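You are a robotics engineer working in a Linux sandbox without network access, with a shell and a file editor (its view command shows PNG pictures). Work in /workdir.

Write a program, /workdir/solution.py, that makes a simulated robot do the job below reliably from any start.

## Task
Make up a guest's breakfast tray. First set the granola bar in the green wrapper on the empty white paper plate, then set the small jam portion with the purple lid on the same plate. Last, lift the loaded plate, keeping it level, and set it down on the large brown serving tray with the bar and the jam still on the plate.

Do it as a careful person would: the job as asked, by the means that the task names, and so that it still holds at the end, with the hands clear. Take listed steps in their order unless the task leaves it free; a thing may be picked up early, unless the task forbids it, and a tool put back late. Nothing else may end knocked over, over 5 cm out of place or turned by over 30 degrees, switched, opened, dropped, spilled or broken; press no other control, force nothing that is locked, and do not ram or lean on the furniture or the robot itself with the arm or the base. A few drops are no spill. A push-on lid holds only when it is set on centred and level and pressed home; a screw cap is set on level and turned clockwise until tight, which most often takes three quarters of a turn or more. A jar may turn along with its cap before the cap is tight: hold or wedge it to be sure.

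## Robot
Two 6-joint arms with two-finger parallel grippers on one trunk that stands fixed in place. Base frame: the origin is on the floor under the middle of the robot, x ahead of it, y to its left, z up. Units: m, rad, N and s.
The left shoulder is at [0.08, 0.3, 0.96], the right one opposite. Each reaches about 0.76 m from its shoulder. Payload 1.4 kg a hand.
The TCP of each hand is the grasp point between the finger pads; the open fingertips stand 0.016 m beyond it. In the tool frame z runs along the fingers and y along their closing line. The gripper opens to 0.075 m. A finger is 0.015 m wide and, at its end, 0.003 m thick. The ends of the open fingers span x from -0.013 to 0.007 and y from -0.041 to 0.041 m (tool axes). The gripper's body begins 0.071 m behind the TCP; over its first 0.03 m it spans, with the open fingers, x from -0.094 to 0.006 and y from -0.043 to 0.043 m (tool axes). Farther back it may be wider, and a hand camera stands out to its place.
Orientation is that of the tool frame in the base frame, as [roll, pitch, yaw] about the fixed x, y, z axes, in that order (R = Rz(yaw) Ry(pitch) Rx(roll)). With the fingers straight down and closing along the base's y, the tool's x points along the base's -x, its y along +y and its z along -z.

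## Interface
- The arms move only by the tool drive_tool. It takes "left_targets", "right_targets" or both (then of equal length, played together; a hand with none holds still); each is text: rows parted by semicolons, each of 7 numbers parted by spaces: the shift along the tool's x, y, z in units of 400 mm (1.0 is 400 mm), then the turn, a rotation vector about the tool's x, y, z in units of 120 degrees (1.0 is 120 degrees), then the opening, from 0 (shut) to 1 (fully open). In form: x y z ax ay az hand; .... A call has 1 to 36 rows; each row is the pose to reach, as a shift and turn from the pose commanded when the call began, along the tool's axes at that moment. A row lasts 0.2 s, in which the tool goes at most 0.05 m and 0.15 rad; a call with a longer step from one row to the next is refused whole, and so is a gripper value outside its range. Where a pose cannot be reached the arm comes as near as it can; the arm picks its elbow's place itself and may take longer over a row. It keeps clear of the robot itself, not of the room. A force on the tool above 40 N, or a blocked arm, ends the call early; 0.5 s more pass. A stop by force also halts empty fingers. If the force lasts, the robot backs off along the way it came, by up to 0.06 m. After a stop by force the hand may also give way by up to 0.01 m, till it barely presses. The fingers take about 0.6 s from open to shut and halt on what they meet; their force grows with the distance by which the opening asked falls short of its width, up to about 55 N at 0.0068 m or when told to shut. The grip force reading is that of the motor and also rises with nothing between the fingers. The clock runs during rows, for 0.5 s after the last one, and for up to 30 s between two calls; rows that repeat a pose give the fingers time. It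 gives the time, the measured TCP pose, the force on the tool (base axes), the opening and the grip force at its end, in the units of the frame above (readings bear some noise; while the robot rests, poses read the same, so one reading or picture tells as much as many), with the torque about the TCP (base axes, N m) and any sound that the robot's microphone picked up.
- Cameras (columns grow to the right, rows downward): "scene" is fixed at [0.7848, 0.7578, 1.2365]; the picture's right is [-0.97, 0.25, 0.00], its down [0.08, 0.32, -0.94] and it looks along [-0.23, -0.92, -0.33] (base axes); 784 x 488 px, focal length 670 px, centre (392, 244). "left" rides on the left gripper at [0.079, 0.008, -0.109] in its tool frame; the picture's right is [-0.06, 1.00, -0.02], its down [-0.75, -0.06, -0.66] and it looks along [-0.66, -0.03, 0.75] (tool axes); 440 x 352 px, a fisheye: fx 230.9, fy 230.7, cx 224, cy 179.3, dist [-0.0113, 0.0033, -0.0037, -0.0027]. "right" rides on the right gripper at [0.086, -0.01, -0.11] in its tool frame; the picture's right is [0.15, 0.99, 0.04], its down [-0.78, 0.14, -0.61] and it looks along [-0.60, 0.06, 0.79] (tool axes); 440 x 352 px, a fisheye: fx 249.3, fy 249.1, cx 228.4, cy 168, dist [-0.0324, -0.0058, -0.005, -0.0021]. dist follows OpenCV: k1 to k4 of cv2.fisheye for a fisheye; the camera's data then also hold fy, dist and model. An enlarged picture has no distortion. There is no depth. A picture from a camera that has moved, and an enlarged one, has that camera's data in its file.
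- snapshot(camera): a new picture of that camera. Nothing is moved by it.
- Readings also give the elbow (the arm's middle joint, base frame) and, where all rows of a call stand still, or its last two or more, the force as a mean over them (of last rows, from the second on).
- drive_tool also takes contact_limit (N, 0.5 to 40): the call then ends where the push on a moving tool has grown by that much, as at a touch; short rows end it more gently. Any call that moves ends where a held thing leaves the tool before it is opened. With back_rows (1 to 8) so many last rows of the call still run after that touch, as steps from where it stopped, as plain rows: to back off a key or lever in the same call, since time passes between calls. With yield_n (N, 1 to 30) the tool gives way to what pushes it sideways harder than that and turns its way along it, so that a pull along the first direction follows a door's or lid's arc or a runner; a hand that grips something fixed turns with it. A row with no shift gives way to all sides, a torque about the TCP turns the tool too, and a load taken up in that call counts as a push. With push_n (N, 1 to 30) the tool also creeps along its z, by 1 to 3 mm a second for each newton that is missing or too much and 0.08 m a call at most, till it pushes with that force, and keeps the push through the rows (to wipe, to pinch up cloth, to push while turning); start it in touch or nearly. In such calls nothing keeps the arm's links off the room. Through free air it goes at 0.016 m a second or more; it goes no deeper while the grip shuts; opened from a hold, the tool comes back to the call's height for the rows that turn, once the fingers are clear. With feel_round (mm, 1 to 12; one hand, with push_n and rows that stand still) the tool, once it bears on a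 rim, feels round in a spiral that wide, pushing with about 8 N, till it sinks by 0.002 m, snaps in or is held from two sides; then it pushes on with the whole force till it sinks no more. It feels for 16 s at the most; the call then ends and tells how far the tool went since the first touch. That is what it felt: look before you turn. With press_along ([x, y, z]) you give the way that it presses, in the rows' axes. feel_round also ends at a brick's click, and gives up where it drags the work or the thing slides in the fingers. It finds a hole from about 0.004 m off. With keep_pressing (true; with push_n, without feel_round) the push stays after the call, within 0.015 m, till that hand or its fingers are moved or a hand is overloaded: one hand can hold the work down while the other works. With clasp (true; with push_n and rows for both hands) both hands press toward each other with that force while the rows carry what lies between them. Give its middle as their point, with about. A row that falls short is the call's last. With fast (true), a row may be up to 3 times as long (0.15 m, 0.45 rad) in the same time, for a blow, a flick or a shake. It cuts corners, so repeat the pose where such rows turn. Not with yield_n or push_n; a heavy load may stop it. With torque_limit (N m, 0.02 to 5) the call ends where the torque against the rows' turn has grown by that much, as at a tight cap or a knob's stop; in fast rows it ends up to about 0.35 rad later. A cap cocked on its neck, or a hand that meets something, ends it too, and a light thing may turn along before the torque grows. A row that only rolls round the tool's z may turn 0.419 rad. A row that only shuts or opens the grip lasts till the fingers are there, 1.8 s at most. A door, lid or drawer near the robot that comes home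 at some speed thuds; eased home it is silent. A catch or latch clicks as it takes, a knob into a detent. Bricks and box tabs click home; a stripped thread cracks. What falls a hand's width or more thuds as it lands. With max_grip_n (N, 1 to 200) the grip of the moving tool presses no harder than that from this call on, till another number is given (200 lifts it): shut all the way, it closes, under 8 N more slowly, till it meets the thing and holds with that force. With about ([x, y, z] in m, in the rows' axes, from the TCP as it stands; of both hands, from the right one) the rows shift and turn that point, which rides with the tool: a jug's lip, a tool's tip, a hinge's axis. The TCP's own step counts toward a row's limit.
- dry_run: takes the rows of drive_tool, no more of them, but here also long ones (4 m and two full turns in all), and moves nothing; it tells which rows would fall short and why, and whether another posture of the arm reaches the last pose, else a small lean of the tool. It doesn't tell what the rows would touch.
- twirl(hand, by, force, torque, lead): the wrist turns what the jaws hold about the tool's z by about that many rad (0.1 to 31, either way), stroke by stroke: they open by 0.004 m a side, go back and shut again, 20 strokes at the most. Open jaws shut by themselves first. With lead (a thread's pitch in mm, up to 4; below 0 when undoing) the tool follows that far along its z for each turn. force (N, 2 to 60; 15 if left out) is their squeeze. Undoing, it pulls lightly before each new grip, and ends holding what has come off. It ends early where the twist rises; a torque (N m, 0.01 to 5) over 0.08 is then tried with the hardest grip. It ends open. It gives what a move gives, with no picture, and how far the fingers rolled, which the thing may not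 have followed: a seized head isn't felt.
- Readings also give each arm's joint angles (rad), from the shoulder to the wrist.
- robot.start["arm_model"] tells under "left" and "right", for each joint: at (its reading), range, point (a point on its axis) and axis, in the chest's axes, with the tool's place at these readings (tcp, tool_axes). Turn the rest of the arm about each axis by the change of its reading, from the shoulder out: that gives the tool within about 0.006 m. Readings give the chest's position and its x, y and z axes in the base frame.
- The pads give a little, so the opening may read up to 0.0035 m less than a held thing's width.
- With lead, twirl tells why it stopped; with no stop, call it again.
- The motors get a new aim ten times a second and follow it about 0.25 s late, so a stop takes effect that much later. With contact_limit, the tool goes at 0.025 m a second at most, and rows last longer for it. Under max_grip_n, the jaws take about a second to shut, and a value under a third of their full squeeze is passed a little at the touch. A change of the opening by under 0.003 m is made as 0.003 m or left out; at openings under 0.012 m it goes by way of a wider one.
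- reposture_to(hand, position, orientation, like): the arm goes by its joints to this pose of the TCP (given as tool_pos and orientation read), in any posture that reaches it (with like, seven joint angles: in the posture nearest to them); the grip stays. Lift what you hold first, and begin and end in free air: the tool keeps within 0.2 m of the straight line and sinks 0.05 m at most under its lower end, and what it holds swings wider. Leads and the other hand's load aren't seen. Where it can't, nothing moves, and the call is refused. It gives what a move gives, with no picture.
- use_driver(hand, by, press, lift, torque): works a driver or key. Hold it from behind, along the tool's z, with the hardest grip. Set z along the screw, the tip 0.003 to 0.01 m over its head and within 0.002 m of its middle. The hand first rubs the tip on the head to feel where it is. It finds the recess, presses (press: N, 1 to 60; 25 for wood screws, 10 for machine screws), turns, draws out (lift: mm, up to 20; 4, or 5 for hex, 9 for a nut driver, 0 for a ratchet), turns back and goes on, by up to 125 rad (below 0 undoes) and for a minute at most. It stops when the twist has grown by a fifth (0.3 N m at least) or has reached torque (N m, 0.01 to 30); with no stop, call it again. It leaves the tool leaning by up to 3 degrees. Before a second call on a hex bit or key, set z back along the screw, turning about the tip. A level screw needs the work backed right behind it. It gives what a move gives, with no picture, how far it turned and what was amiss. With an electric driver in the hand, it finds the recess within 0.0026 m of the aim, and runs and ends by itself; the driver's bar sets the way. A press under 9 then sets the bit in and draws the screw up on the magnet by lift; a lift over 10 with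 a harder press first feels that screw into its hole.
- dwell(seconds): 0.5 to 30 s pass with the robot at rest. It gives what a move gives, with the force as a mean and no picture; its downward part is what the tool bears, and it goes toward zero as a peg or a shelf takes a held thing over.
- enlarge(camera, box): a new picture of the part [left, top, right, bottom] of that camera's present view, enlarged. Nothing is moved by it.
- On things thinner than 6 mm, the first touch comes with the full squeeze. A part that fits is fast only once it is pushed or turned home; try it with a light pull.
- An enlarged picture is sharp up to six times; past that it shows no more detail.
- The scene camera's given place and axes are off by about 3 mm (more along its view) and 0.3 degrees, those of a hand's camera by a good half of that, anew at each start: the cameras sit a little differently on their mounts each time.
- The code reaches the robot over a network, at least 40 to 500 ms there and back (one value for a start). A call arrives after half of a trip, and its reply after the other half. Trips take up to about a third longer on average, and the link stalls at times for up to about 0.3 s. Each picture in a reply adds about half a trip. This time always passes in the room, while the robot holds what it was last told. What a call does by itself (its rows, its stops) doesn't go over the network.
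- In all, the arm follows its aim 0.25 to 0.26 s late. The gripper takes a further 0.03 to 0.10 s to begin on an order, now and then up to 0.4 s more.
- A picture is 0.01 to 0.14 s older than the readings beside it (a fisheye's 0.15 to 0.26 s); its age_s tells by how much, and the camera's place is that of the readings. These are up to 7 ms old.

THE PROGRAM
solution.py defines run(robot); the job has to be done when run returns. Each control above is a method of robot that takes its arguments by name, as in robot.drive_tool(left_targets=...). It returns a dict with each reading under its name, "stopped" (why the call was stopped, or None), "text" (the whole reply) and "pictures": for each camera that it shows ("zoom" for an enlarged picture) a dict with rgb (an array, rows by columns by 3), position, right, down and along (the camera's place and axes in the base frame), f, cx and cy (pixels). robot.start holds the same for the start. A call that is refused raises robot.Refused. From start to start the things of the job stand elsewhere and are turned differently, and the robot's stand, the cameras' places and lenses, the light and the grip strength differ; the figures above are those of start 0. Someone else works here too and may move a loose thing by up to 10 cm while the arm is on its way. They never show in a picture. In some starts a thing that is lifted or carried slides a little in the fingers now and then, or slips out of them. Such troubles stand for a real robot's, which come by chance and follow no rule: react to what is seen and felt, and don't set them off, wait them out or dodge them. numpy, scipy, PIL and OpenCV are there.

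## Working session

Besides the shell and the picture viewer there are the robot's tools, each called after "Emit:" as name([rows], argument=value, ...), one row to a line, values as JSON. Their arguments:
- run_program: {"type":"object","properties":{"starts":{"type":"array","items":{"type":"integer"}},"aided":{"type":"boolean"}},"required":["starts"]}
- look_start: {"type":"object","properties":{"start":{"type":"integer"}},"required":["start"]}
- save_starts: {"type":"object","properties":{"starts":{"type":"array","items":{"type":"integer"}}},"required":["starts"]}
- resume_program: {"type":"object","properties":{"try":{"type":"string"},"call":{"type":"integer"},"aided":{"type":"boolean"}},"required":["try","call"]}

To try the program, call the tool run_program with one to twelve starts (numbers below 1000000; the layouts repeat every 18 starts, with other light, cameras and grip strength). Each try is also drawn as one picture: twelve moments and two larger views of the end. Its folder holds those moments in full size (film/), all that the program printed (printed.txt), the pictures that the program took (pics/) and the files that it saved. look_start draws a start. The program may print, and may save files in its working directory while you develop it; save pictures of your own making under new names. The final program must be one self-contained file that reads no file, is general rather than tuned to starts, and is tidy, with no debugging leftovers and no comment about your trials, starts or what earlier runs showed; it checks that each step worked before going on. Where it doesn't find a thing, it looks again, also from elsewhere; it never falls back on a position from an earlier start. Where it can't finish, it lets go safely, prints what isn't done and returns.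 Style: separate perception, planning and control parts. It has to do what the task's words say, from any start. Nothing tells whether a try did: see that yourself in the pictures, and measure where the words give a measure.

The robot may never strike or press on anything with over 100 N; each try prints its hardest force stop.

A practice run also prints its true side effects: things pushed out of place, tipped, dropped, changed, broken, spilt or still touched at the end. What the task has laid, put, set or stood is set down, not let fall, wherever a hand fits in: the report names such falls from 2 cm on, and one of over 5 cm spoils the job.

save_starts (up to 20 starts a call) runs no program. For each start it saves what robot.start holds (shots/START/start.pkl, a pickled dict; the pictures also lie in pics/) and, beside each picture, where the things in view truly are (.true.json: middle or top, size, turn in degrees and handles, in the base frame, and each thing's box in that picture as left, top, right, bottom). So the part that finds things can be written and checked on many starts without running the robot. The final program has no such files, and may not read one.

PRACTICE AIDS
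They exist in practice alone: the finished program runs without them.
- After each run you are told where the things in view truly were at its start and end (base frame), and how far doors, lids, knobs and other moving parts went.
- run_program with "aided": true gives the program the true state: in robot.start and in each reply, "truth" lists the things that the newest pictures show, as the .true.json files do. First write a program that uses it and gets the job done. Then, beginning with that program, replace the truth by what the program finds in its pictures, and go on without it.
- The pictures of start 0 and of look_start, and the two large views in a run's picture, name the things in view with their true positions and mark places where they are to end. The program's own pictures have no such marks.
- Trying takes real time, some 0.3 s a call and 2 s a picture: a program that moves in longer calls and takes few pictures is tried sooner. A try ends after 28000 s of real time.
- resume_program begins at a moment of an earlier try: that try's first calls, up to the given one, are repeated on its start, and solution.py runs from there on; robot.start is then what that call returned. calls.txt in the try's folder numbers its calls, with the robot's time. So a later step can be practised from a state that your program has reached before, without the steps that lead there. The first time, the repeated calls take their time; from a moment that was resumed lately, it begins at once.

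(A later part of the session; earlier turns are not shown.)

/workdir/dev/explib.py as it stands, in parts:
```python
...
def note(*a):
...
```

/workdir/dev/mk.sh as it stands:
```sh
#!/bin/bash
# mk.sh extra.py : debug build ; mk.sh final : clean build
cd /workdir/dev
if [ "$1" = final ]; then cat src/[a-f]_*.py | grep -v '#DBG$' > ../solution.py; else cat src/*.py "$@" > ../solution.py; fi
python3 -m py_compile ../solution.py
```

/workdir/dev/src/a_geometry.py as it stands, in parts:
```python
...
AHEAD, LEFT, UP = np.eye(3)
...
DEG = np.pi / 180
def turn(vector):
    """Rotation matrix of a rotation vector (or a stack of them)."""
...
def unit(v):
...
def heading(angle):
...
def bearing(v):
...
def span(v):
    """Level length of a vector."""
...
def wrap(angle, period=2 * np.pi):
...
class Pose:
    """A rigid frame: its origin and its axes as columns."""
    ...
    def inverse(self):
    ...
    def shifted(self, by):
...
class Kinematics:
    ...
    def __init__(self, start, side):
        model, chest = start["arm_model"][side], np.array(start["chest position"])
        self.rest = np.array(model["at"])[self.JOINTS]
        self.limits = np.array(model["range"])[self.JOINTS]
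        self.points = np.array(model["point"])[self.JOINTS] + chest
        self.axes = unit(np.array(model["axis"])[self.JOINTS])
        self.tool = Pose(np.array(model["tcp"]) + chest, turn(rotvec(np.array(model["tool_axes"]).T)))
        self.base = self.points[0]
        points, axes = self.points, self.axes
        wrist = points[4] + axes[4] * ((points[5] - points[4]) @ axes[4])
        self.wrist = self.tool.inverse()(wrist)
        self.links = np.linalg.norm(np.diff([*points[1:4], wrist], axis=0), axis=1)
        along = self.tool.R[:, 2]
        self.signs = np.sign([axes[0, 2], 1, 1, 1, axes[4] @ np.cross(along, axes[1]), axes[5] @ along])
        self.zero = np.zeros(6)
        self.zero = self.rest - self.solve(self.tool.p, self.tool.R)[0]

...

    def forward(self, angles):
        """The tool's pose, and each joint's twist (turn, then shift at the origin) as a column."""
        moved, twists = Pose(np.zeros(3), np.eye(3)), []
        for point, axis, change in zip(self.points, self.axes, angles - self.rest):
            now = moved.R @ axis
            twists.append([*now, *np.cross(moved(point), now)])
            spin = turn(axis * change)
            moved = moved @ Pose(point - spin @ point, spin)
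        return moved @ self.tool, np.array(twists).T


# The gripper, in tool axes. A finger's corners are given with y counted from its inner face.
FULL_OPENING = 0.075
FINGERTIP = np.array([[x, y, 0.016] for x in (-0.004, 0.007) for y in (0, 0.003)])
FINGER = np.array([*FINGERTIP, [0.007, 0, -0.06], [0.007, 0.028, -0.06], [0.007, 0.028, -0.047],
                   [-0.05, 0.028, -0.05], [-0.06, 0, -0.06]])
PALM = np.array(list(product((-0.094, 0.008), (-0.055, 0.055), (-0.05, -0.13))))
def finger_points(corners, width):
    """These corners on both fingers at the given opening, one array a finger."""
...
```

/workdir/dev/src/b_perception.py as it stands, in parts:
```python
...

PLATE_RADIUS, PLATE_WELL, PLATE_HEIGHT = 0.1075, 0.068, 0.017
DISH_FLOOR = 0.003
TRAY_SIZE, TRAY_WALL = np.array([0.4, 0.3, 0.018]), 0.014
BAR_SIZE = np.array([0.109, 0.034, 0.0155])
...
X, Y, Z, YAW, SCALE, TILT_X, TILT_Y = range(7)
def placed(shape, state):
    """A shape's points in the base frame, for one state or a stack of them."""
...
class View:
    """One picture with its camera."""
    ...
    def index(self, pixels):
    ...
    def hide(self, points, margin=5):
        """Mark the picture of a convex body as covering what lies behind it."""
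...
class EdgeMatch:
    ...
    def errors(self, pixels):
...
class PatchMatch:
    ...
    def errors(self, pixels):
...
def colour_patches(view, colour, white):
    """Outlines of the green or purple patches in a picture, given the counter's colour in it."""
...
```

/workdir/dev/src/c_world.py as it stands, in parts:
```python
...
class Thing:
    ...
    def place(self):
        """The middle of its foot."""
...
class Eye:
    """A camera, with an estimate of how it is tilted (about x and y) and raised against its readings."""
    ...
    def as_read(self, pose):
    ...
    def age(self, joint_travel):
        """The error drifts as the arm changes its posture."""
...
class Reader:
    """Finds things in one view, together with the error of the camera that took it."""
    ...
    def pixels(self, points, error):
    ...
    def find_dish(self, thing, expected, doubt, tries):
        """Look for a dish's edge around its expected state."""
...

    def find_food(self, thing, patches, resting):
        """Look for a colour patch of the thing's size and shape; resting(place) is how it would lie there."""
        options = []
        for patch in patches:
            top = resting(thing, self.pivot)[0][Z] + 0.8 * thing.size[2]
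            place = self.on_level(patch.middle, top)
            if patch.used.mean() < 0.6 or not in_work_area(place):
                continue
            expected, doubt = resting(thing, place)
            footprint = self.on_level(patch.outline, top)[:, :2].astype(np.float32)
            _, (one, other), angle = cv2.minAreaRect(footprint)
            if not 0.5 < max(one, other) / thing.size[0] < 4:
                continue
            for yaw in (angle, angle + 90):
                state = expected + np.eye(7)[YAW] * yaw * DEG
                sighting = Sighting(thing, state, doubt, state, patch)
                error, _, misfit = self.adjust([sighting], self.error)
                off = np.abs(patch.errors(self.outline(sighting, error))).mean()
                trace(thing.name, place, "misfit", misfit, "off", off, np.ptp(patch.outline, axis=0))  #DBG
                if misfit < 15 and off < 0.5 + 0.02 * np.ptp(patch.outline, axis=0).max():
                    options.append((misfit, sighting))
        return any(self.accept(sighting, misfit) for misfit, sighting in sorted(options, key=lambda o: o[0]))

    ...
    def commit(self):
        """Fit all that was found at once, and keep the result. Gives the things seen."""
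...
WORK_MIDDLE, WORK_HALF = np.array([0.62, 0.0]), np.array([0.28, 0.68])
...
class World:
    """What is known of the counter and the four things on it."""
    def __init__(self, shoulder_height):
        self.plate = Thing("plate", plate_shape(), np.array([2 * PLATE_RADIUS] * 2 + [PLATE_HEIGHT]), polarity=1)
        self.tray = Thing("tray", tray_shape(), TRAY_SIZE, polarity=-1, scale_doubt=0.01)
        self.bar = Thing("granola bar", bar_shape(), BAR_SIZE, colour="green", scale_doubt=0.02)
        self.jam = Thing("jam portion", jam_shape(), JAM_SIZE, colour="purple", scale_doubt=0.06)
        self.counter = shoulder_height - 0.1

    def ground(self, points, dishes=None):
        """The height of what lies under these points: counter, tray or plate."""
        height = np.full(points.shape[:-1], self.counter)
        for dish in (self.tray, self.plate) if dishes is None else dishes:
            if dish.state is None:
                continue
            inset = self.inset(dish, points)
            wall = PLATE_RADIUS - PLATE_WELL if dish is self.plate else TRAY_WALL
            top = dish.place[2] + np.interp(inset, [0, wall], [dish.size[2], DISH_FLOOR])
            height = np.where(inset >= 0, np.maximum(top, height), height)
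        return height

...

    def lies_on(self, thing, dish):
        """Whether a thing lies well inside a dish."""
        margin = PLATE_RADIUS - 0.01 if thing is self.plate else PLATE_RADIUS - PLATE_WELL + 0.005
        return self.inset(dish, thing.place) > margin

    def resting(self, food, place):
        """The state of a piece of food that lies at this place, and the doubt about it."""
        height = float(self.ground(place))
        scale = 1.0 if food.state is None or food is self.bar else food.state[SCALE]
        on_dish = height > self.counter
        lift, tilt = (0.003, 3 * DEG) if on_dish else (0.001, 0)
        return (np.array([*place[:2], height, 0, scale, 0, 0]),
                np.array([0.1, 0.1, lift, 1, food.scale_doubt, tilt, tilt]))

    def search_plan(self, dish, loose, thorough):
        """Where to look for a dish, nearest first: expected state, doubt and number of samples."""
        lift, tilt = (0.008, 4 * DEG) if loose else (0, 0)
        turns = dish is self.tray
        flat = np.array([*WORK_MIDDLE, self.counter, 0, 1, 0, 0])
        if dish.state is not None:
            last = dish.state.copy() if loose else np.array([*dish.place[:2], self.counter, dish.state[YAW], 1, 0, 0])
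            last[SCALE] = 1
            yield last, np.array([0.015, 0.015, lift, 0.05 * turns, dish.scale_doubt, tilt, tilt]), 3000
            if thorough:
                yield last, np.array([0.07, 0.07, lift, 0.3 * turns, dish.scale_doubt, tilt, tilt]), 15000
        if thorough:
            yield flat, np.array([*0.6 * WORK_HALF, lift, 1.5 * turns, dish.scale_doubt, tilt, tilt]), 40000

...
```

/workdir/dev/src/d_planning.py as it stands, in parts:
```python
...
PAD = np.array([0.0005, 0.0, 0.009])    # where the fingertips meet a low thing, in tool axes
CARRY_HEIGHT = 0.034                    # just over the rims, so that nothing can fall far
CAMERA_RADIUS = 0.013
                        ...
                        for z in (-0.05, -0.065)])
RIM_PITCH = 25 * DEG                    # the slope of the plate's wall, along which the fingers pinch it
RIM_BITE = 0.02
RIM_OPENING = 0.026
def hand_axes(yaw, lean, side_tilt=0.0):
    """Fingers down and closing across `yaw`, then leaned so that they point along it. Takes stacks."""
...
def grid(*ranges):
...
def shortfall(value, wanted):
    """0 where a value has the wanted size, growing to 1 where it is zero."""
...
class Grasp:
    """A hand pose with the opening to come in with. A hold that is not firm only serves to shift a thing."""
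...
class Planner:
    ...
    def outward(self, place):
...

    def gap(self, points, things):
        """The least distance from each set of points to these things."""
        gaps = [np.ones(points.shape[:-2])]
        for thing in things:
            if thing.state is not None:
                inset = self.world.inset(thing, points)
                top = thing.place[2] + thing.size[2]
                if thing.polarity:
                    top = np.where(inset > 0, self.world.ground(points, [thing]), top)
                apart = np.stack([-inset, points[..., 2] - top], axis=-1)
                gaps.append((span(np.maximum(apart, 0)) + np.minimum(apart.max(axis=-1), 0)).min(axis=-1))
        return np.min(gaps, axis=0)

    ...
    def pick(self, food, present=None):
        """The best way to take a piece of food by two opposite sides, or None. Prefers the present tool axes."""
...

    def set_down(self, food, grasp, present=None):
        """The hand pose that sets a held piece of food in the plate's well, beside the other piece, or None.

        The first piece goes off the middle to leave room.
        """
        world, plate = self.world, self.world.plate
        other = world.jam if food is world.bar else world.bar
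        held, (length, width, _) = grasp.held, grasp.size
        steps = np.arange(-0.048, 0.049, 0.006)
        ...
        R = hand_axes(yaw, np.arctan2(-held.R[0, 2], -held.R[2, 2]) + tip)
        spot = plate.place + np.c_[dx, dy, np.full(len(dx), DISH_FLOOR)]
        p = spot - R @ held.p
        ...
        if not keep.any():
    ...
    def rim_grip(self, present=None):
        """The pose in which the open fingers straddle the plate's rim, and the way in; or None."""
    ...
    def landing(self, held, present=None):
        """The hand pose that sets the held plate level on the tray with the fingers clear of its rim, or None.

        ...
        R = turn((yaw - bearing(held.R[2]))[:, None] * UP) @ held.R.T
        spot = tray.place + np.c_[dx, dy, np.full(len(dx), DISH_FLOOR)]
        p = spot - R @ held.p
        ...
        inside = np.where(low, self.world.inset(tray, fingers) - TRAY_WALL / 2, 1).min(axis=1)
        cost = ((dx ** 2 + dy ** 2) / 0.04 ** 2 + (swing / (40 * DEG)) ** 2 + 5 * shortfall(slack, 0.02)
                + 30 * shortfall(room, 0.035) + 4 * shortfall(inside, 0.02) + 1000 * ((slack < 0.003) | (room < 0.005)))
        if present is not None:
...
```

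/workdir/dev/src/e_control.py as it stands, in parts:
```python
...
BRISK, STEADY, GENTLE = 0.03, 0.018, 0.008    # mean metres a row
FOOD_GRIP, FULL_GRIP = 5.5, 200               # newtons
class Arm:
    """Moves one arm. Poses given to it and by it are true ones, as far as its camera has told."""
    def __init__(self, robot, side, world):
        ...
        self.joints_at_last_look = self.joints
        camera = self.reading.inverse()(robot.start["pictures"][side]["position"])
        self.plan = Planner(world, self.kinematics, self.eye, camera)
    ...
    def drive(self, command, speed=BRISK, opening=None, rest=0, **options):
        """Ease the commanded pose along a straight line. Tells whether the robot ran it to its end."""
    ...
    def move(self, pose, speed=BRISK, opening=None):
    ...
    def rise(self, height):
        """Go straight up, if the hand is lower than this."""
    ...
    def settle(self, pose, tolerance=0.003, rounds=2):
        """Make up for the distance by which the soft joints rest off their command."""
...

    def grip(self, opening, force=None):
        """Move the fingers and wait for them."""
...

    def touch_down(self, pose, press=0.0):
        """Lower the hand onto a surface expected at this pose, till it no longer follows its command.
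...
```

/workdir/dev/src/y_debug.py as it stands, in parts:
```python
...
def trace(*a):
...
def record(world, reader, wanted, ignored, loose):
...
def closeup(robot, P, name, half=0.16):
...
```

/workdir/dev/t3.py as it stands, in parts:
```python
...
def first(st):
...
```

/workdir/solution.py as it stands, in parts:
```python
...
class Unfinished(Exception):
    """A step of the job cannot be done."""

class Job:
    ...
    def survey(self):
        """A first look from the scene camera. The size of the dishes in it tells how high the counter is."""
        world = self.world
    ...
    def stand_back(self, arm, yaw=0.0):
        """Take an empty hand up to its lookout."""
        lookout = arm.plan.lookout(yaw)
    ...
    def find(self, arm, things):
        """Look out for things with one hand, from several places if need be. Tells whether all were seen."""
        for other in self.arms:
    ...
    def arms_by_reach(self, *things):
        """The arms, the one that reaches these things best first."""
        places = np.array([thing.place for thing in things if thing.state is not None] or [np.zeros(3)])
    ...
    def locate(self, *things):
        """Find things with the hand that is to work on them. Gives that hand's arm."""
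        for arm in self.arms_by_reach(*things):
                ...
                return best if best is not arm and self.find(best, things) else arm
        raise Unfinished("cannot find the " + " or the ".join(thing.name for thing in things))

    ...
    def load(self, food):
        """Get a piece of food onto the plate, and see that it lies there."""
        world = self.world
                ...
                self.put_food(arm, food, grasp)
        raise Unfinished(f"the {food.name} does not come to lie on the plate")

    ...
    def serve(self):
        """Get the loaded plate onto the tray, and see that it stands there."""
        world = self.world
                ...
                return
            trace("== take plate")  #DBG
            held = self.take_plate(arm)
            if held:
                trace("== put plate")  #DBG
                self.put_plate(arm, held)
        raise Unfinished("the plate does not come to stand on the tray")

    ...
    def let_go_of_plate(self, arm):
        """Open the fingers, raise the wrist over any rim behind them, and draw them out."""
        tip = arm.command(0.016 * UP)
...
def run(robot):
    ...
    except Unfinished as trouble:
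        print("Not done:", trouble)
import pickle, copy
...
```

View /workdir/dev/m1.png

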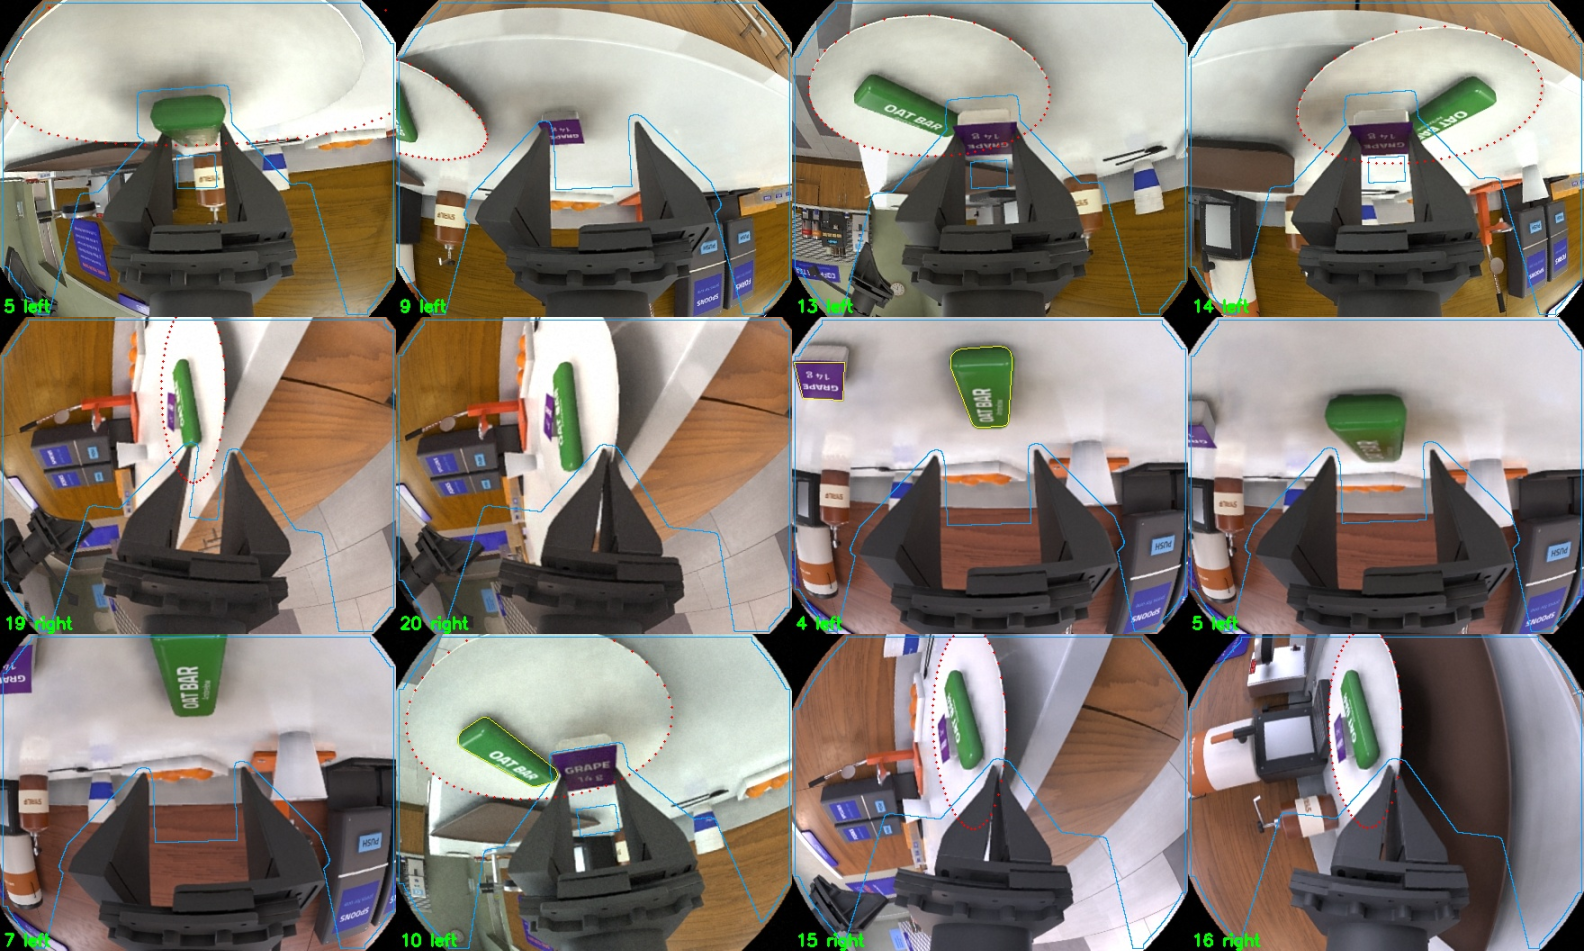

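```bash
cd /workdir/dev && python3 - <<'EOF'
open('ed.py','w').write('''def sub(path, old, new, count=1):
    path='/workdir/dev/src/'+path
    s=open(path).read(); assert old in s, (path, old); open(path,'w').write(s.replace(old,new,count))
def between(path, a, b, new):
    path='/workdir/dev/src/'+path
    s=open(path).read(); i=s.index(a); j=s.index(b,i) if b else len(s); open(path,'w').write(s[:i]+new+s[j:])
''')
from ed import *
between('a_geometry.py','\n    def forward(self','\n\n# The gripper','')
sub('b_perception.py','''PLATE_RADIUS, PLATE_WELL, PLATE_HEIGHT = 0.1075, 0.068, 0.017
DISH_FLOOR = 0.003
TRAY_SIZE, TRAY_WALL = np.array([0.4, 0.3, 0.018]), 0.014''','''PLATE_RADIUS, PLATE_WELL, PLATE_HEIGHT, PLATE_FLOOR = 0.1075, 0.074, 0.017, 0.006
TRAY_SIZE, TRAY_WALL, TRAY_FLOOR = np.array([0.4, 0.3, 0.018]), 0.014, 0.008''')
sub('c_world.py','''            wall = PLATE_RADIUS - PLATE_WELL if dish is self.plate else TRAY_WALL
            top = dish.place[2] + np.interp(inset, [0, wall], [dish.size[2], DISH_FLOOR])''','''            wall, floor = (PLATE_RADIUS - PLATE_WELL, PLATE_FLOOR) if dish is self.plate else (TRAY_WALL, TRAY_FLOOR)
            top = dish.place[2] + np.interp(inset, [0, wall], [dish.size[2], floor])''')
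between('c_world.py','    def lies_on(','    def resting(','''    def lies_on(self, thing, dish):
        """Whether a thing is known to lie well inside a dish."""
        margin = PLATE_RADIUS - 0.005 if thing is self.plate else 0.02 + thing.size[0] / 4
        return thing.state is not None and dish.state is not None and self.inset(dish, thing.place) > margin

''')
between('c_world.py','    def search_plan(',None,'''    def search_plan(self, dish, held, thorough):
        """Where to look for a dish, nearest first: expected state, doubt and number of samples."""
        turns, lift, tilt = dish is self.tray, 0, 0
        if dish.state is not None:
            last = np.array([*dish.place[:2], self.counter, dish.state[YAW], 1, 0, 0])
            if held:
                last[Z], last[TILT_X:], lift, tilt = dish.state[Z], dish.state[TILT_X:], 0.006, 3 * DEG
            elif dish is self.plate and self.lies_on(dish, self.tray):
                last[Z], lift, tilt = self.counter + TRAY_FLOOR, 0.002, DEG
            elif dish is self.plate and self.tray.state is not None and self.inset(self.tray, dish.place) > -PLATE_WELL - 0.02:
                last[Z], lift, tilt = self.counter + TRAY_FLOOR, 0.008, 5 * DEG
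            yield last, np.array([0.015, 0.015, lift, 0.05 * turns, dish.scale_doubt, tilt, tilt]), 3000
            if thorough:
                yield last, np.array([0.07, 0.07, lift, 0.3 * turns, dish.scale_doubt, tilt, tilt]), 15000
        if thorough:
            anywhere = np.array([*WORK_MIDDLE, self.counter, 0, 1, 0, 0])
            yield anywhere, np.array([*0.6 * WORK_HALF, lift, 1.5 * turns, dish.scale_doubt, tilt, tilt]), 40000

    def read(self, view, eye, pivot, wanted, ignored=(), plate_held=False):
        """Update the things that this view shows; those wanted are sought everywhere. Gives those seen."""
        reader = Reader(view, eye, pivot, self.counter)
        riders = {food: food.place - self.plate.place for food in self.food if self.lies_on(food, self.plate)}
        for dish in [self.plate] + [self.tray] * (self.tray in wanted):
            plan = self.search_plan(dish, plate_held and dish is self.plate, dish in wanted)
            if dish not in ignored and any(reader.find_dish(dish, *step) for step in plan):
                dish.state = reader.found[-1].state
        for food in self.food:
            if food not in ignored:
                reader.find_food(food, self.resting)
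        seen = reader.commit()
        for food in set(riders) - seen:
            food.state[:3] = self.plate.place + riders[food]
        record(self, reader, wanted, ignored, plate_held)  #DBG
        return seen


''')
sub('c_world.py','''        self.counter = shoulder_height - 0.1
''','''        self.food = [self.bar, self.jam]
        self.counter = shoulder_height - 0.1
''')
sub('c_world.py','''    def find_food(self, thing, patches, resting):''','''    def still_there(self, food):
        """Whether a patch of its colour covers about the outline that a piece of food should have."""
        outline = self.pixels(placed(food.shape, food.state), self.error)
        offs = [np.abs(patch.errors(outline)).mean()
                for patch in colour_patches(self.view, food.colour, self.white) if patch.used.mean() > 0.4]
        trace("still there?", np.array(offs))  #DBG
        return min(offs, default=np.inf) < 10

    def find_food(self, thing, resting):''')
sub('c_world.py','for patch in patches:','for patch in colour_patches(self.view, thing.colour, self.white):')

# planning
s=open('src/d_planning.py').read()
s=s.replace('''spot = plate.place + np.c_[dx, dy, np.full(len(dx), DISH_FLOOR)]''','''spot = plate.place + np.c_[dx, dy, np.full(len(dx), PLATE_FLOOR)]''')
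s=s.replace('''spot = tray.place + np.c_[dx, dy, np.full(len(dx), DISH_FLOOR)]''','''spot = tray.place + np.c_[dx, dy, np.full(len(dx), TRAY_FLOOR)]''')
s=s.replace("RIM_PITCH = 25 * DEG ","RIM_PITCH = 28 * DEG ")
s=s.replace("CARRY_HEIGHT = 0.034 ","CARRY_HEIGHT = 0.03  ")
s=s.replace('''cost = ((dx ** 2 + dy ** 2) / 0.04 ** 2 + (swing / (40 * DEG)) ** 2 + 5 * shortfall(slack, 0.02)
                + 30 * shortfall(room, 0.035) + 4 * shortfall(inside, 0.02)''','''cost = ((dx ** 2 + dy ** 2) / 0.025 ** 2 + (swing / (40 * DEG)) ** 2 + 5 * shortfall(slack, 0.02)
                + 30 * shortfall(room, 0.035) + np.minimum(2 * shortfall(inside, 0.01), 2)''')
open('src/d_planning.py','w').write(s)
sub('d_planning.py','''    def gap(self, points, things):''','''    def over_plate(self, goal):
        """A pose short of a set-down pose, upright enough for the camera to take in the whole plate."""
        yaw, lean = bearing(goal.R[:, 1]) - np.pi / 2, np.arccos(-goal.R[2, 2])
        upright = max(lean - 30 * DEG, 0)
        return Pose(goal.p - 0.02 * heading(yaw) + (CARRY_HEIGHT + 0.02 * upright) * UP,
                    turn(upright * goal.R[:, 1]) @ goal.R)

    def gap(self, points, things):''')
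sub('d_planning.py','''    def set_down(self, food''','''    def press(self, food):
        """For food beyond grasping reach: the shut fingers, lying on their side, with their tip on it. Or None."""
        size, yaw = food.size * food.state[SCALE], self.outward(food.place)
        lean, short, roll = grid(np.arange(45, 66, 2) * DEG, np.arange(0, 0.05, 0.004), [-np.pi / 2, np.pi / 2])
        R = hand_axes(yaw, lean) @ turn(roll[:, None] * UP)
        spot = food.place + size[2] * UP - short[:, None] * heading(yaw)
        p = spot + 0.003 * UP - R @ FINGERTIP.mean(axis=0)
        slack, inset = self.slack(p, R), self.world.inset(food, spot)
        cost = ((short / 0.01) ** 2 + (lean - 45 * DEG) / (10 * DEG) + 0.1 * roll + 6 * shortfall(slack, 0.012)
                + 1000 * ((slack < 0.002) | (inset < 0.006)))
        choice = cost.argmin()
        trace("press", cost[choice], lean[choice] / DEG, short[choice], slack[choice])  #DBG
        pose = Pose(p[choice], R[choice])
        return Grasp(pose, 0.0, pose.inverse() @ Pose(food.place, turn(yaw * UP)), size, False) if cost[choice] < 1000 else None

    def set_aside(self, food, grasp):
        """The hand pose that leaves badly held food on the counter close by, lying handier for the next grasp.

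        It comes no nearer to the counter's front edge than it or the plate's middle is already.
        """
        world = self.world
        steps = np.arange(-0.09, 0.091, 0.01)
        dx, dy, part = grid(steps, steps, np.linspace(0, 1, 5))
        shift = np.c_[dx, dy, 0 * dx]
        start = grasp.pose @ grasp.held
        spot = start.p + shift
        swing = wrap(self.outward(food.place) - bearing(start.R[:, 0]))
        R = turn(part[:, None] * swing * UP) @ grasp.pose.R
        p = spot - R @ grasp.held.p
        way = start.p + 0.005 * UP + np.linspace(0.5, 1, 3)[:, None] * shift[:, None]
        room = self.gap(way, {*world.food, world.plate, world.tray} - {food}) - grasp.size[0] / 2
        cost = (((span(spot - self.kinematics.base) - 0.56) / 0.04) ** 2 + (span(shift) / 0.05) ** 2
                + ((1 - part) * swing / (15 * DEG)) ** 2 + 20 * shortfall(room, 0.025) + 20 * shortfall(self.slack(p, R), 0.01)
                + 1000 * (spot[:, 0] < min(start.p[0], world.plate.place[0]) - 0.001))
        choice = cost.argmin()
        trace("aside", cost[choice], shift[choice], part[choice] * swing / DEG)  #DBG
        return Pose(p[choice], R[choice])

    def set_down(self, food''')

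# control
between('e_control.py','    def touch_down(',None,'''    def touch_down(self, pose, press=-0.002):
        """Lower the hand onto a surface expected at this pose, till it no longer follows its command.

        It then rests there, with the command `press` metres deeper than a bare touch needs.
        Gives how much higher than expected the surface was.
        """
        goal = self.eye.as_read(pose)
        lag, step, free = 0.007, max(self.command.p[2] - goal.p[2] - 0.003, 0.004), True
        while self.command.p[2] > goal.p[2] - 0.035:
            before = self.reading.p[2]
            sideways = np.clip(0.5 * (goal.p - self.reading.p), -0.003, 0.003) * [free, free, 0]
            finished = self.drive(self.command.shifted(sideways - step * UP), GENTLE)
            behind = self.reading.p[2] - self.command.p[2]
            free = before - self.reading.p[2] > 0.0012 and behind < 0.012
            lag = behind if free else lag
            if not finished or behind > max(lag + 0.006, 0.007):
                break
            step = 0.004
        higher = self.reading.p[2] - goal.p[2]
        trace("touched", (self.reading.p - goal.p) * 1e3)  #DBG
        self.drive(self.command.shifted((self.reading.p[2] - self.command.p[2] - lag - press) * UP), GENTLE)
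        return higher


''')
sub('e_control.py','''    def grip(self, opening''','''    def lift(self, pose):
        """Go gently up to a pose, making up for the height by which a rising hand lags."""
        done = self.move(pose, GENTLE)
        low = pose.p[2] - self.pose.p[2]
        return done and (low < 0.005 or self.drive(self.command.shifted(min(low, 0.02) * UP), GENTLE))

    def grip(self, opening''')
EOF
cat > src/f_task.py <<'EOF'
# ======================================================================================
# The job
# ======================================================================================

ATTEMPTS = 7
PINCHED_RIM = 0.0008    # the least opening that the fingers read with the plate between them


class Unfinished(Exception):
    """A step of the job cannot be done."""


class Job:
    def __init__(self, robot):
        self.robot = robot
        self.world = World(robot.start["chest position"][2])
        self.arms = [Arm(robot, side, self.world) for side in ("left", "right")]
        self.scene = Eye("scene", [0.3 * DEG, 0.3 * DEG, 0.04])
        self.tray_in_scene = None

    # ---- looking ----

    def look_from_scene(self, wanted, ignored=()):
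        view = View(self.robot.snapshot(camera="scene")["pictures"]["scene"])
        return self.world.read(view, self.scene, np.array([*WORK_MIDDLE, self.world.counter]), wanted, ignored)

    def survey(self):
        """A first look from the scene camera. The size of the dishes in it tells how high the counter is."""
        world = self.world
        for thing in self.look_from_scene([world.plate, world.tray]):
            thing.state[Z] -= self.scene.error[2]
        world.counter -= self.scene.error[2]
        self.scene.error[2] = 0

    def watch_tray(self, follow):
        """Note where the scene camera sees the tray; if asked, follow a move made since the last note."""
        world, tray = self.world, self.world.tray
        believed = tray.state.copy()
        if self.look_from_scene([tray], [world.plate, *world.food]):
            if follow and self.tray_in_scene is not None:
                moved = tray.state - self.tray_in_scene
                trace("tray moved", moved)  #DBG
                if span(moved) > 0.02:
                    believed[[X, Y, YAW]] += moved[[X, Y, YAW]]
            self.tray_in_scene = tray.state
        tray.state = believed

    def hand_view(self, arm, grasp=None):
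        """A picture from a hand's camera, with the gripper and what it holds marked as being in the way."""
        view = View(self.robot.snapshot(camera=arm.side)["pictures"][arm.side])
        for part in (*finger_points(FINGER, arm.width), PALM):
            view.hide(arm.reading(part))
        if grasp:
            view.hide((arm.reading @ grasp.held)(grasp.size * list(product((-0.55, 0.55), (-0.5, 0.5), (0, 1)))))
        return view

    def look(self, arm, wanted, grasp=None, **options):
        """Update the world from a hand's camera. Gives the things seen."""
        arm.eye.age(np.abs(arm.joints - arm.joints_at_last_look).max())
        arm.joints_at_last_look = arm.joints
        return self.world.read(self.hand_view(arm, grasp), arm.eye, arm.reading.p, wanted, **options)

    def stand_back(self, arm, yaw=0.0):
        """Take an empty hand up to its lookout."""
        lookout = arm.plan.lookout(yaw)
        if arm.pose.distance(lookout) > 0.04:
            arm.rise(self.world.counter + 0.1)
            arm.move(lookout, opening=RIM_OPENING)

    def find(self, arm, things):
        """Look out for things with one hand, from several places if need be. Tells whether all were seen."""
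        for other in self.arms:
            if other is not arm:
                self.stand_back(other)
        missing = set(things)
        for swing in np.array([0, 20, -20, 45, -45]) * DEG:
            places = [thing.place for thing in missing if thing.state is not None] or [np.array([*WORK_MIDDLE, 0])]
            self.stand_back(arm, np.clip(arm.plan.outward(np.mean(places, axis=0)) + swing, -55 * DEG, 55 * DEG))
            missing -= self.look(arm, missing)
            if not missing:
                return True
        return False

    def arms_by_reach(self, *things):
        """The arms, the one that reaches these things best first."""
        places = np.array([thing.place for thing in things if thing.state is not None] or [np.zeros(3)])
        return sorted(self.arms, key=lambda arm: span(places - arm.kinematics.base).max())

    def locate(self, *things):
        """Find things with the hand that is to work on them. Gives that hand's arm."""
        for arm in self.arms_by_reach(*things):
            if self.find(arm, things):
                best = self.arms_by_reach(*things)[0]
                return best if best is not arm and self.find(best, things) else arm
        raise Unfinished("cannot find the " + " or the ".join(thing.name for thing in things))

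    # ---- the food ----

    def load(self, food):
        """Get a piece of food onto the plate, and see that it lies there."""
        world = self.world
        for _ in range(ATTEMPTS):
            arm = self.locate(food, world.plate)
            if world.lies_on(food, world.plate):
                return
            trace("== take", food.name)  #DBG
            grasp = self.close_in(arm, food)
            if grasp is None:
                continue
            if grasp.opening == 0:
                self.draw_nearer(arm, food, grasp)
            elif self.pick_up(arm, grasp):
                trace("== put", food.name)  #DBG
                goal = self.carry_to_plate(arm, food, grasp) if grasp.firm else arm.plan.set_aside(food, grasp)
                self.set_down(arm, food, grasp, goal or grasp.pose)
        raise Unfinished(f"the {food.name} does not come to lie on the plate")

    def close_in(self, arm, food):
        """Bring the fingers just over a piece of food, under the hand's camera. Gives the grasp, or None."""
        grasp, distance, doubted = arm.plan.pick(food) or arm.plan.press(food), 1, None
        for _ in range(ATTEMPTS):
            if grasp is None or distance > 2:
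                break
            aim = grasp.pose
            stand_off = aim.shifted((0.04 + 0.02 * distance) * UP - 0.045 * distance * aim.R[:, 2] * [1, 1, 0])
            arm.rise(stand_off.p[2] - 0.02)
            arm.move(stand_off, opening=grasp.opening)
            if food not in self.look(arm, [food]):
                distance += 1
                continue
            grasp = arm.plan.pick(food, aim.R) or arm.plan.press(food)
            if grasp is None or span(grasp.pose.p - aim.p) > 0.02 or grasp.pose.distance(aim) > 0.06:
                continue
            hover = grasp.pose.shifted(0.024 * UP)
            arm.move(hover, STEADY, grasp.opening)
            arm.settle(hover, 0.004)
            seen_twice = doubted is not None and span(food.place - doubted) < 0.01
            if seen_twice or Reader(self.hand_view(arm), arm.eye, arm.reading.p, self.world.counter).still_there(food):
                return grasp
            doubted = food.place.copy()
        return None

    def draw_nearer(self, arm, food, grasp):
        """Slide a piece of food over the counter with a fingertip on top of it."""
        goal = arm.plan.set_aside(food, grasp)
        arm.touch_down(grasp.pose, press=0.006)
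        closeup(self.robot, arm.pose.p, "press")  #DBG
        arm.drive(arm.command.shifted(goal.p - grasp.pose.p), GENTLE)
        closeup(self.robot, arm.pose.p, "drawn")  #DBG

    def pick_up(self, arm, grasp):
        """Feel down to what the food lies on, grip it lightly and lift it. Tells whether it is held."""
        higher = arm.touch_down(grasp.pose)
        if higher > 0.011:
            return False
        closeup(self.robot, arm.pose.p, "down")  #DBG
        arm.eye.error[2] -= higher
        arm.grip(0, FOOD_GRIP)
        if abs(arm.width - grasp.size[1]) < 0.012 and arm.lift(grasp.pose.shifted(CARRY_HEIGHT * UP)):
            closeup(self.robot, arm.pose.p, "held")  #DBG
            return arm.width > grasp.size[1] / 2
        arm.grip(grasp.opening)
        return False

    def carry_to_plate(self, arm, food, grasp):
        """Carry held food low to the plate and look where that is now. Gives the pose to set it down, or None."""
        goal = arm.plan.set_down(food, grasp)
        for _ in range(3):
            aim = goal
            if aim is None or not arm.move(arm.plan.over_plate(aim), STEADY):
                break
            self.look(arm, [self.world.plate], grasp, ignored=[food])
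            goal = arm.plan.set_down(food, grasp, aim)
            if goal and span(goal.p - aim.p) < 0.03:
                break
        return goal

    def set_down(self, arm, food, grasp, goal):
        """Lower held food till it touches, and let go. Does nothing if it has slipped out on the way."""
        if arm.width > grasp.size[1] / 2 and arm.move(goal.shifted(0.026 * UP), STEADY):
            arm.settle(goal.shifted(0.02 * UP), 0.004)
            arm.touch_down(goal)
            closeup(self.robot, arm.pose.p, "set")  #DBG
            arm.grip(arm.width + 0.014)
        food.state[:2] = (arm.pose @ grasp.held).p[:2]

    # ---- the plate ----

    def serve(self):
        """Get the loaded plate onto the tray, and see that it stands there."""
        world = self.world
        for _ in range(ATTEMPTS):
            arm = self.locate(world.plate, world.tray)
            if world.lies_on(world.plate, world.tray):
                return
            self.watch_tray(follow=False)
            trace("== take plate")  #DBG
            held = self.take_plate(arm)
            if held:
                trace("== put plate")  #DBG
                self.put_plate(arm, held)
                self.let_go_of_plate(arm)
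        raise Unfinished("the plate does not come to stand on the tray")

    def take_plate(self, arm):
        """Slide the fingers over the plate's rim and pinch it. Gives its pose in tool axes, or None."""
        world, plate = self.world, self.world.plate
        grip, close = arm.plan.rim_grip(), False
        for _ in range(ATTEMPTS):
            if grip is None:
                return None
            aim, inward = grip
            stand_off = aim.shifted(0.02 * UP - 0.04 * inward if close else 0.08 * UP - 0.06 * inward)
            arm.rise(stand_off.p[2])
            arm.move(stand_off, STEADY if close else BRISK, RIM_OPENING)
            if plate not in self.look(arm, [plate], ignored=world.food):
                return None
            grip = arm.plan.rim_grip(aim.R)
            steady = grip and span(grip[0].p - aim.p) < 0.015
            if steady and close:
                break
            close = steady
        else:
            return None
        aim, inward = grip
        arm.move(aim.shifted(0.002 * UP - 0.028 * inward), GENTLE)
        arm.settle(aim.shifted(0.001 * UP - 0.026 * inward), 0.002)
        arm.drive(arm.command.shifted(aim.p - arm.pose.p - 0.003 * UP), GENTLE)
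        trace("miss", (arm.pose.p - aim.p) * 1e3)  #DBG
        closeup(self.robot, arm.pose.p + 0.04 * inward, "in")  #DBG
        for opening in (0.018, 0.011, 0.007, 0.0035):
            arm.drive(arm.command.shifted((opening - arm.opening) / 2 * UP), GENTLE, opening, max_grip_n=FULL_GRIP)
        closeup(self.robot, arm.pose.p + 0.04 * inward, "near")  #DBG
        arm.grip(0)
        closeup(self.robot, arm.pose.p + 0.04 * inward, "shut")  #DBG
        return arm.pose.inverse() @ plate.pose

    def plate_in_hand(self, arm, held):
        """Look how the plate sits in the hand. Gives its pose in tool axes, or None if it has slipped out."""
        world, plate = self.world, self.world.plate
        expected = arm.pose @ held
        plate.state[:3] = expected.p
        plate.state[TILT_X:] = np.cross(UP, expected.R[:, 2])[:2]
        if arm.width < PINCHED_RIM:
            return None
        self.look(arm, [], ignored=world.food, plate_held=True)
        trace("held", (arm.pose.inverse() @ plate.pose).p, (arm.pose.inverse() @ plate.pose).R[:, 2], "was", held.p, held.R[:, 2])  #DBG
        return arm.pose.inverse() @ plate.pose

    def put_plate(self, arm, held):
        """Lift the pinched plate, carry it level and low to the tray, and set it down there."""
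        source = arm.pose
        arm.lift(source.shifted(0.026 * UP))
        closeup(self.robot, arm.pose.p, "up")  #DBG
        aim = None
        for _ in range(ATTEMPTS):
            held = self.plate_in_hand(arm, held)
            if held is None:
                return
            self.watch_tray(follow=True)
            goal = arm.plan.landing(held, aim) or source
            if aim and span(goal.p - aim.p) < 0.02:
                break
            aim = goal
            arm.move(aim.shifted(0.026 * UP), STEADY)
        closeup(self.robot, (arm.pose @ held).p, "over", 0.25)  #DBG
        arm.move(goal.shifted(0.016 * UP), GENTLE)
        arm.touch_down(goal)
        self.world.plate.state[:3] = (arm.pose @ held).p
        closeup(self.robot, arm.pose.p, "landed")  #DBG

    def let_go_of_plate(self, arm):
        """Open the fingers, raise the wrist over any rim behind them, and draw them out."""
        tip = arm.command(0.016 * UP)
        along = arm.command.R[:, 2]
        raised = turn(10 * DEG * unit(np.cross(UP, along)))
        arm.grip(0.02)
        arm.drive(Pose(tip + raised @ (arm.command.p - tip) + 0.004 * UP, raised @ arm.command.R), GENTLE)
        arm.drive(arm.command.shifted(-0.04 * along), GENTLE)
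        closeup(self.robot, arm.pose.p, "out")  #DBG


def run(robot):
    job = Job(robot)
    world = job.world
    try:
        job.survey()
        job.load(world.bar)
        job.load(world.jam)
        job.serve()
        print("done")
    except Unfinished as trouble:
        print("Not done:", trouble)
    job.arms[1].grip(0, FULL_GRIP)  #DBG
    job.arms[1].grip(0, FULL_GRIP)  #DBG
EOF
./mk.sh
```

```text
(no output)
```

Emit:
run_program(starts=[0,2,3,5], aided=true)

```text
start 0: the program ran to its end; ended at 95 s after 56 calls; force stops 0; side effects: bar tipped; bench plate on the floor; bar on the floor; bench plate was dropped, not set down; picture: runs/010_start0/film.png
truly, at the start (base frame, m): granola bar middle [0.638, 0.21, 0.872], turned -77.0 degrees; paper plate middle [0.537, 0.028, 0.873], turned -17.0 degrees; jam portion middle [0.503, 0.225, 0.871], turned -74.0 degrees; serving tray middle [0.705, -0.324, 0.873], turned -102.0 degrees; plastic cup middle [0.748, 0.445, 0.911], turned 29.0 degrees; upper cutlery drawer middle [0.679, -0.481, 0.654], slid to 0.0 (shut 0.0, open 0.42); crockery cupboard door middle [0.487, 0.238, 0.48], turned to 0.0 degrees (shut 0.0, open 100.0)
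truly, at the end (base frame, m): granola bar middle [-0.017, -0.264, 0.007], turned 176.0 degrees; paper plate middle [0.33, -0.032, 0.024], turned -39.0 degrees; jam portion middle [0.503, 0.225, 0.871], turned -74.0 degrees; serving tray middle [0.705, -0.324, 0.873], turned -102.0 degrees
truly, parts that move: upper cutlery drawer slides from 0 (shut) to 420 (open) mm: 0 at the start, 0 to 0 on the way, 0 at the end; crockery cupboard door turns from 0 (shut) to 100 (open) degrees: 0 at the start, 0 to 0 on the way, 0 at the end
Not done: cannot find the granola bar or the plate

start 2: the program ran to its end; ended at 137 s after 114 calls; force stops 0; side effects: none; picture: runs/010_start2/film.png
truly, at the start (base frame, m): granola bar middle [0.642, 0.194, 0.868], turned 125.0 degrees; paper plate middle [0.635, -0.051, 0.869], turned 11.0 degrees; jam portion middle [0.672, 0.099, 0.867], turned -32.0 degrees; serving tray middle [0.739, -0.441, 0.869], turned -92.0 degrees
truly, at the end (base frame, m): granola bar middle [0.736, -0.423, 0.882], turned 93.0 degrees; paper plate middle [0.739, -0.439, 0.877], turned -28.0 degrees; jam portion middle [0.785, -0.425, 0.881], turned -105.0 degrees; serving tray middle [0.739, -0.441, 0.869], turned -92.0 degrees; plastic cup middle [0.913, 0.385, 0.902], turned 77.0 degrees
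truly, parts that move: crockery cupboard door turns from 0 (shut) to 100 (open) degrees: 0 at the start, 0 to 0 on the way, 0 at the end; upper cutlery drawer slides from 0 (shut) to 420 (open) mm: 0 at the start, 0 to 0 on the way, 0 at the end
done

start 3: the program ran to its end; ended at 57 s after 43 calls; force stops 0; side effects: none; picture: runs/010_start3/film.png
truly, at the start (base frame, m): granola bar middle [0.631, 0.41, 0.877], turned 173.0 degrees; paper plate middle [0.595, 0.055, 0.878], turned 12.0 degrees; jam portion middle [0.621, 0.313, 0.877], turned -135.0 degrees; serving tray middle [0.638, -0.36, 0.878], turned 94.0 degrees; upper cutlery drawer middle [0.72, -0.456, 0.659], slid to 0.0 (shut 0.0, open 0.42)
truly, at the end (base frame, m): granola bar middle [0.632, 0.412, 0.877], turned 173.0 degrees; paper plate middle [0.595, 0.055, 0.878], turned 12.0 degrees; jam portion middle [0.621, 0.313, 0.877], turned -135.0 degrees; serving tray middle [0.638, -0.36, 0.878], turned 94.0 degrees
truly, parts that move: upper cutlery drawer slides from 0 (shut) to 420 (open) mm: 0 at the start, 0 to 0 on the way, 0 at the end
Not done: the granola bar does not come to lie on the plate

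start 5: the program ran to its end; ended at 187 s after 148 calls; force stops 0; side effects: none; picture: runs/010_start5/film.png
truly, at the start (base frame, m): granola bar middle [0.661, 0.325, 0.866], turned 39.0 degrees; paper plate middle [0.596, -0.014, 0.866], turned -13.0 degrees; jam portion middle [0.75, 0.144, 0.865], turned 117.0 degrees; serving tray middle [0.635, -0.419, 0.867], turned 12.0 degrees
truly, at the end (base frame, m): granola bar middle [0.613, -0.428, 0.879], turned -48.0 degrees; paper plate middle [0.625, -0.421, 0.874], turned -37.0 degrees; jam portion middle [0.639, -0.373, 0.879], turned 64.0 degrees; serving tray middle [0.635, -0.419, 0.867], turned 12.0 degrees; plastic cup middle [0.882, 0.336, 0.902], turned 52.0 degrees
truly, parts that move: crockery cupboard door turns from 0 (shut) to 100 (open) degrees: 16.6 at the start, 16.6 to 16.6 on the way, 16.6 at the end; upper cutlery drawer slides from 0 (shut) to 420 (open) mm: 0 at the start, 0 to 0 on the way, 0 at the end
done
```

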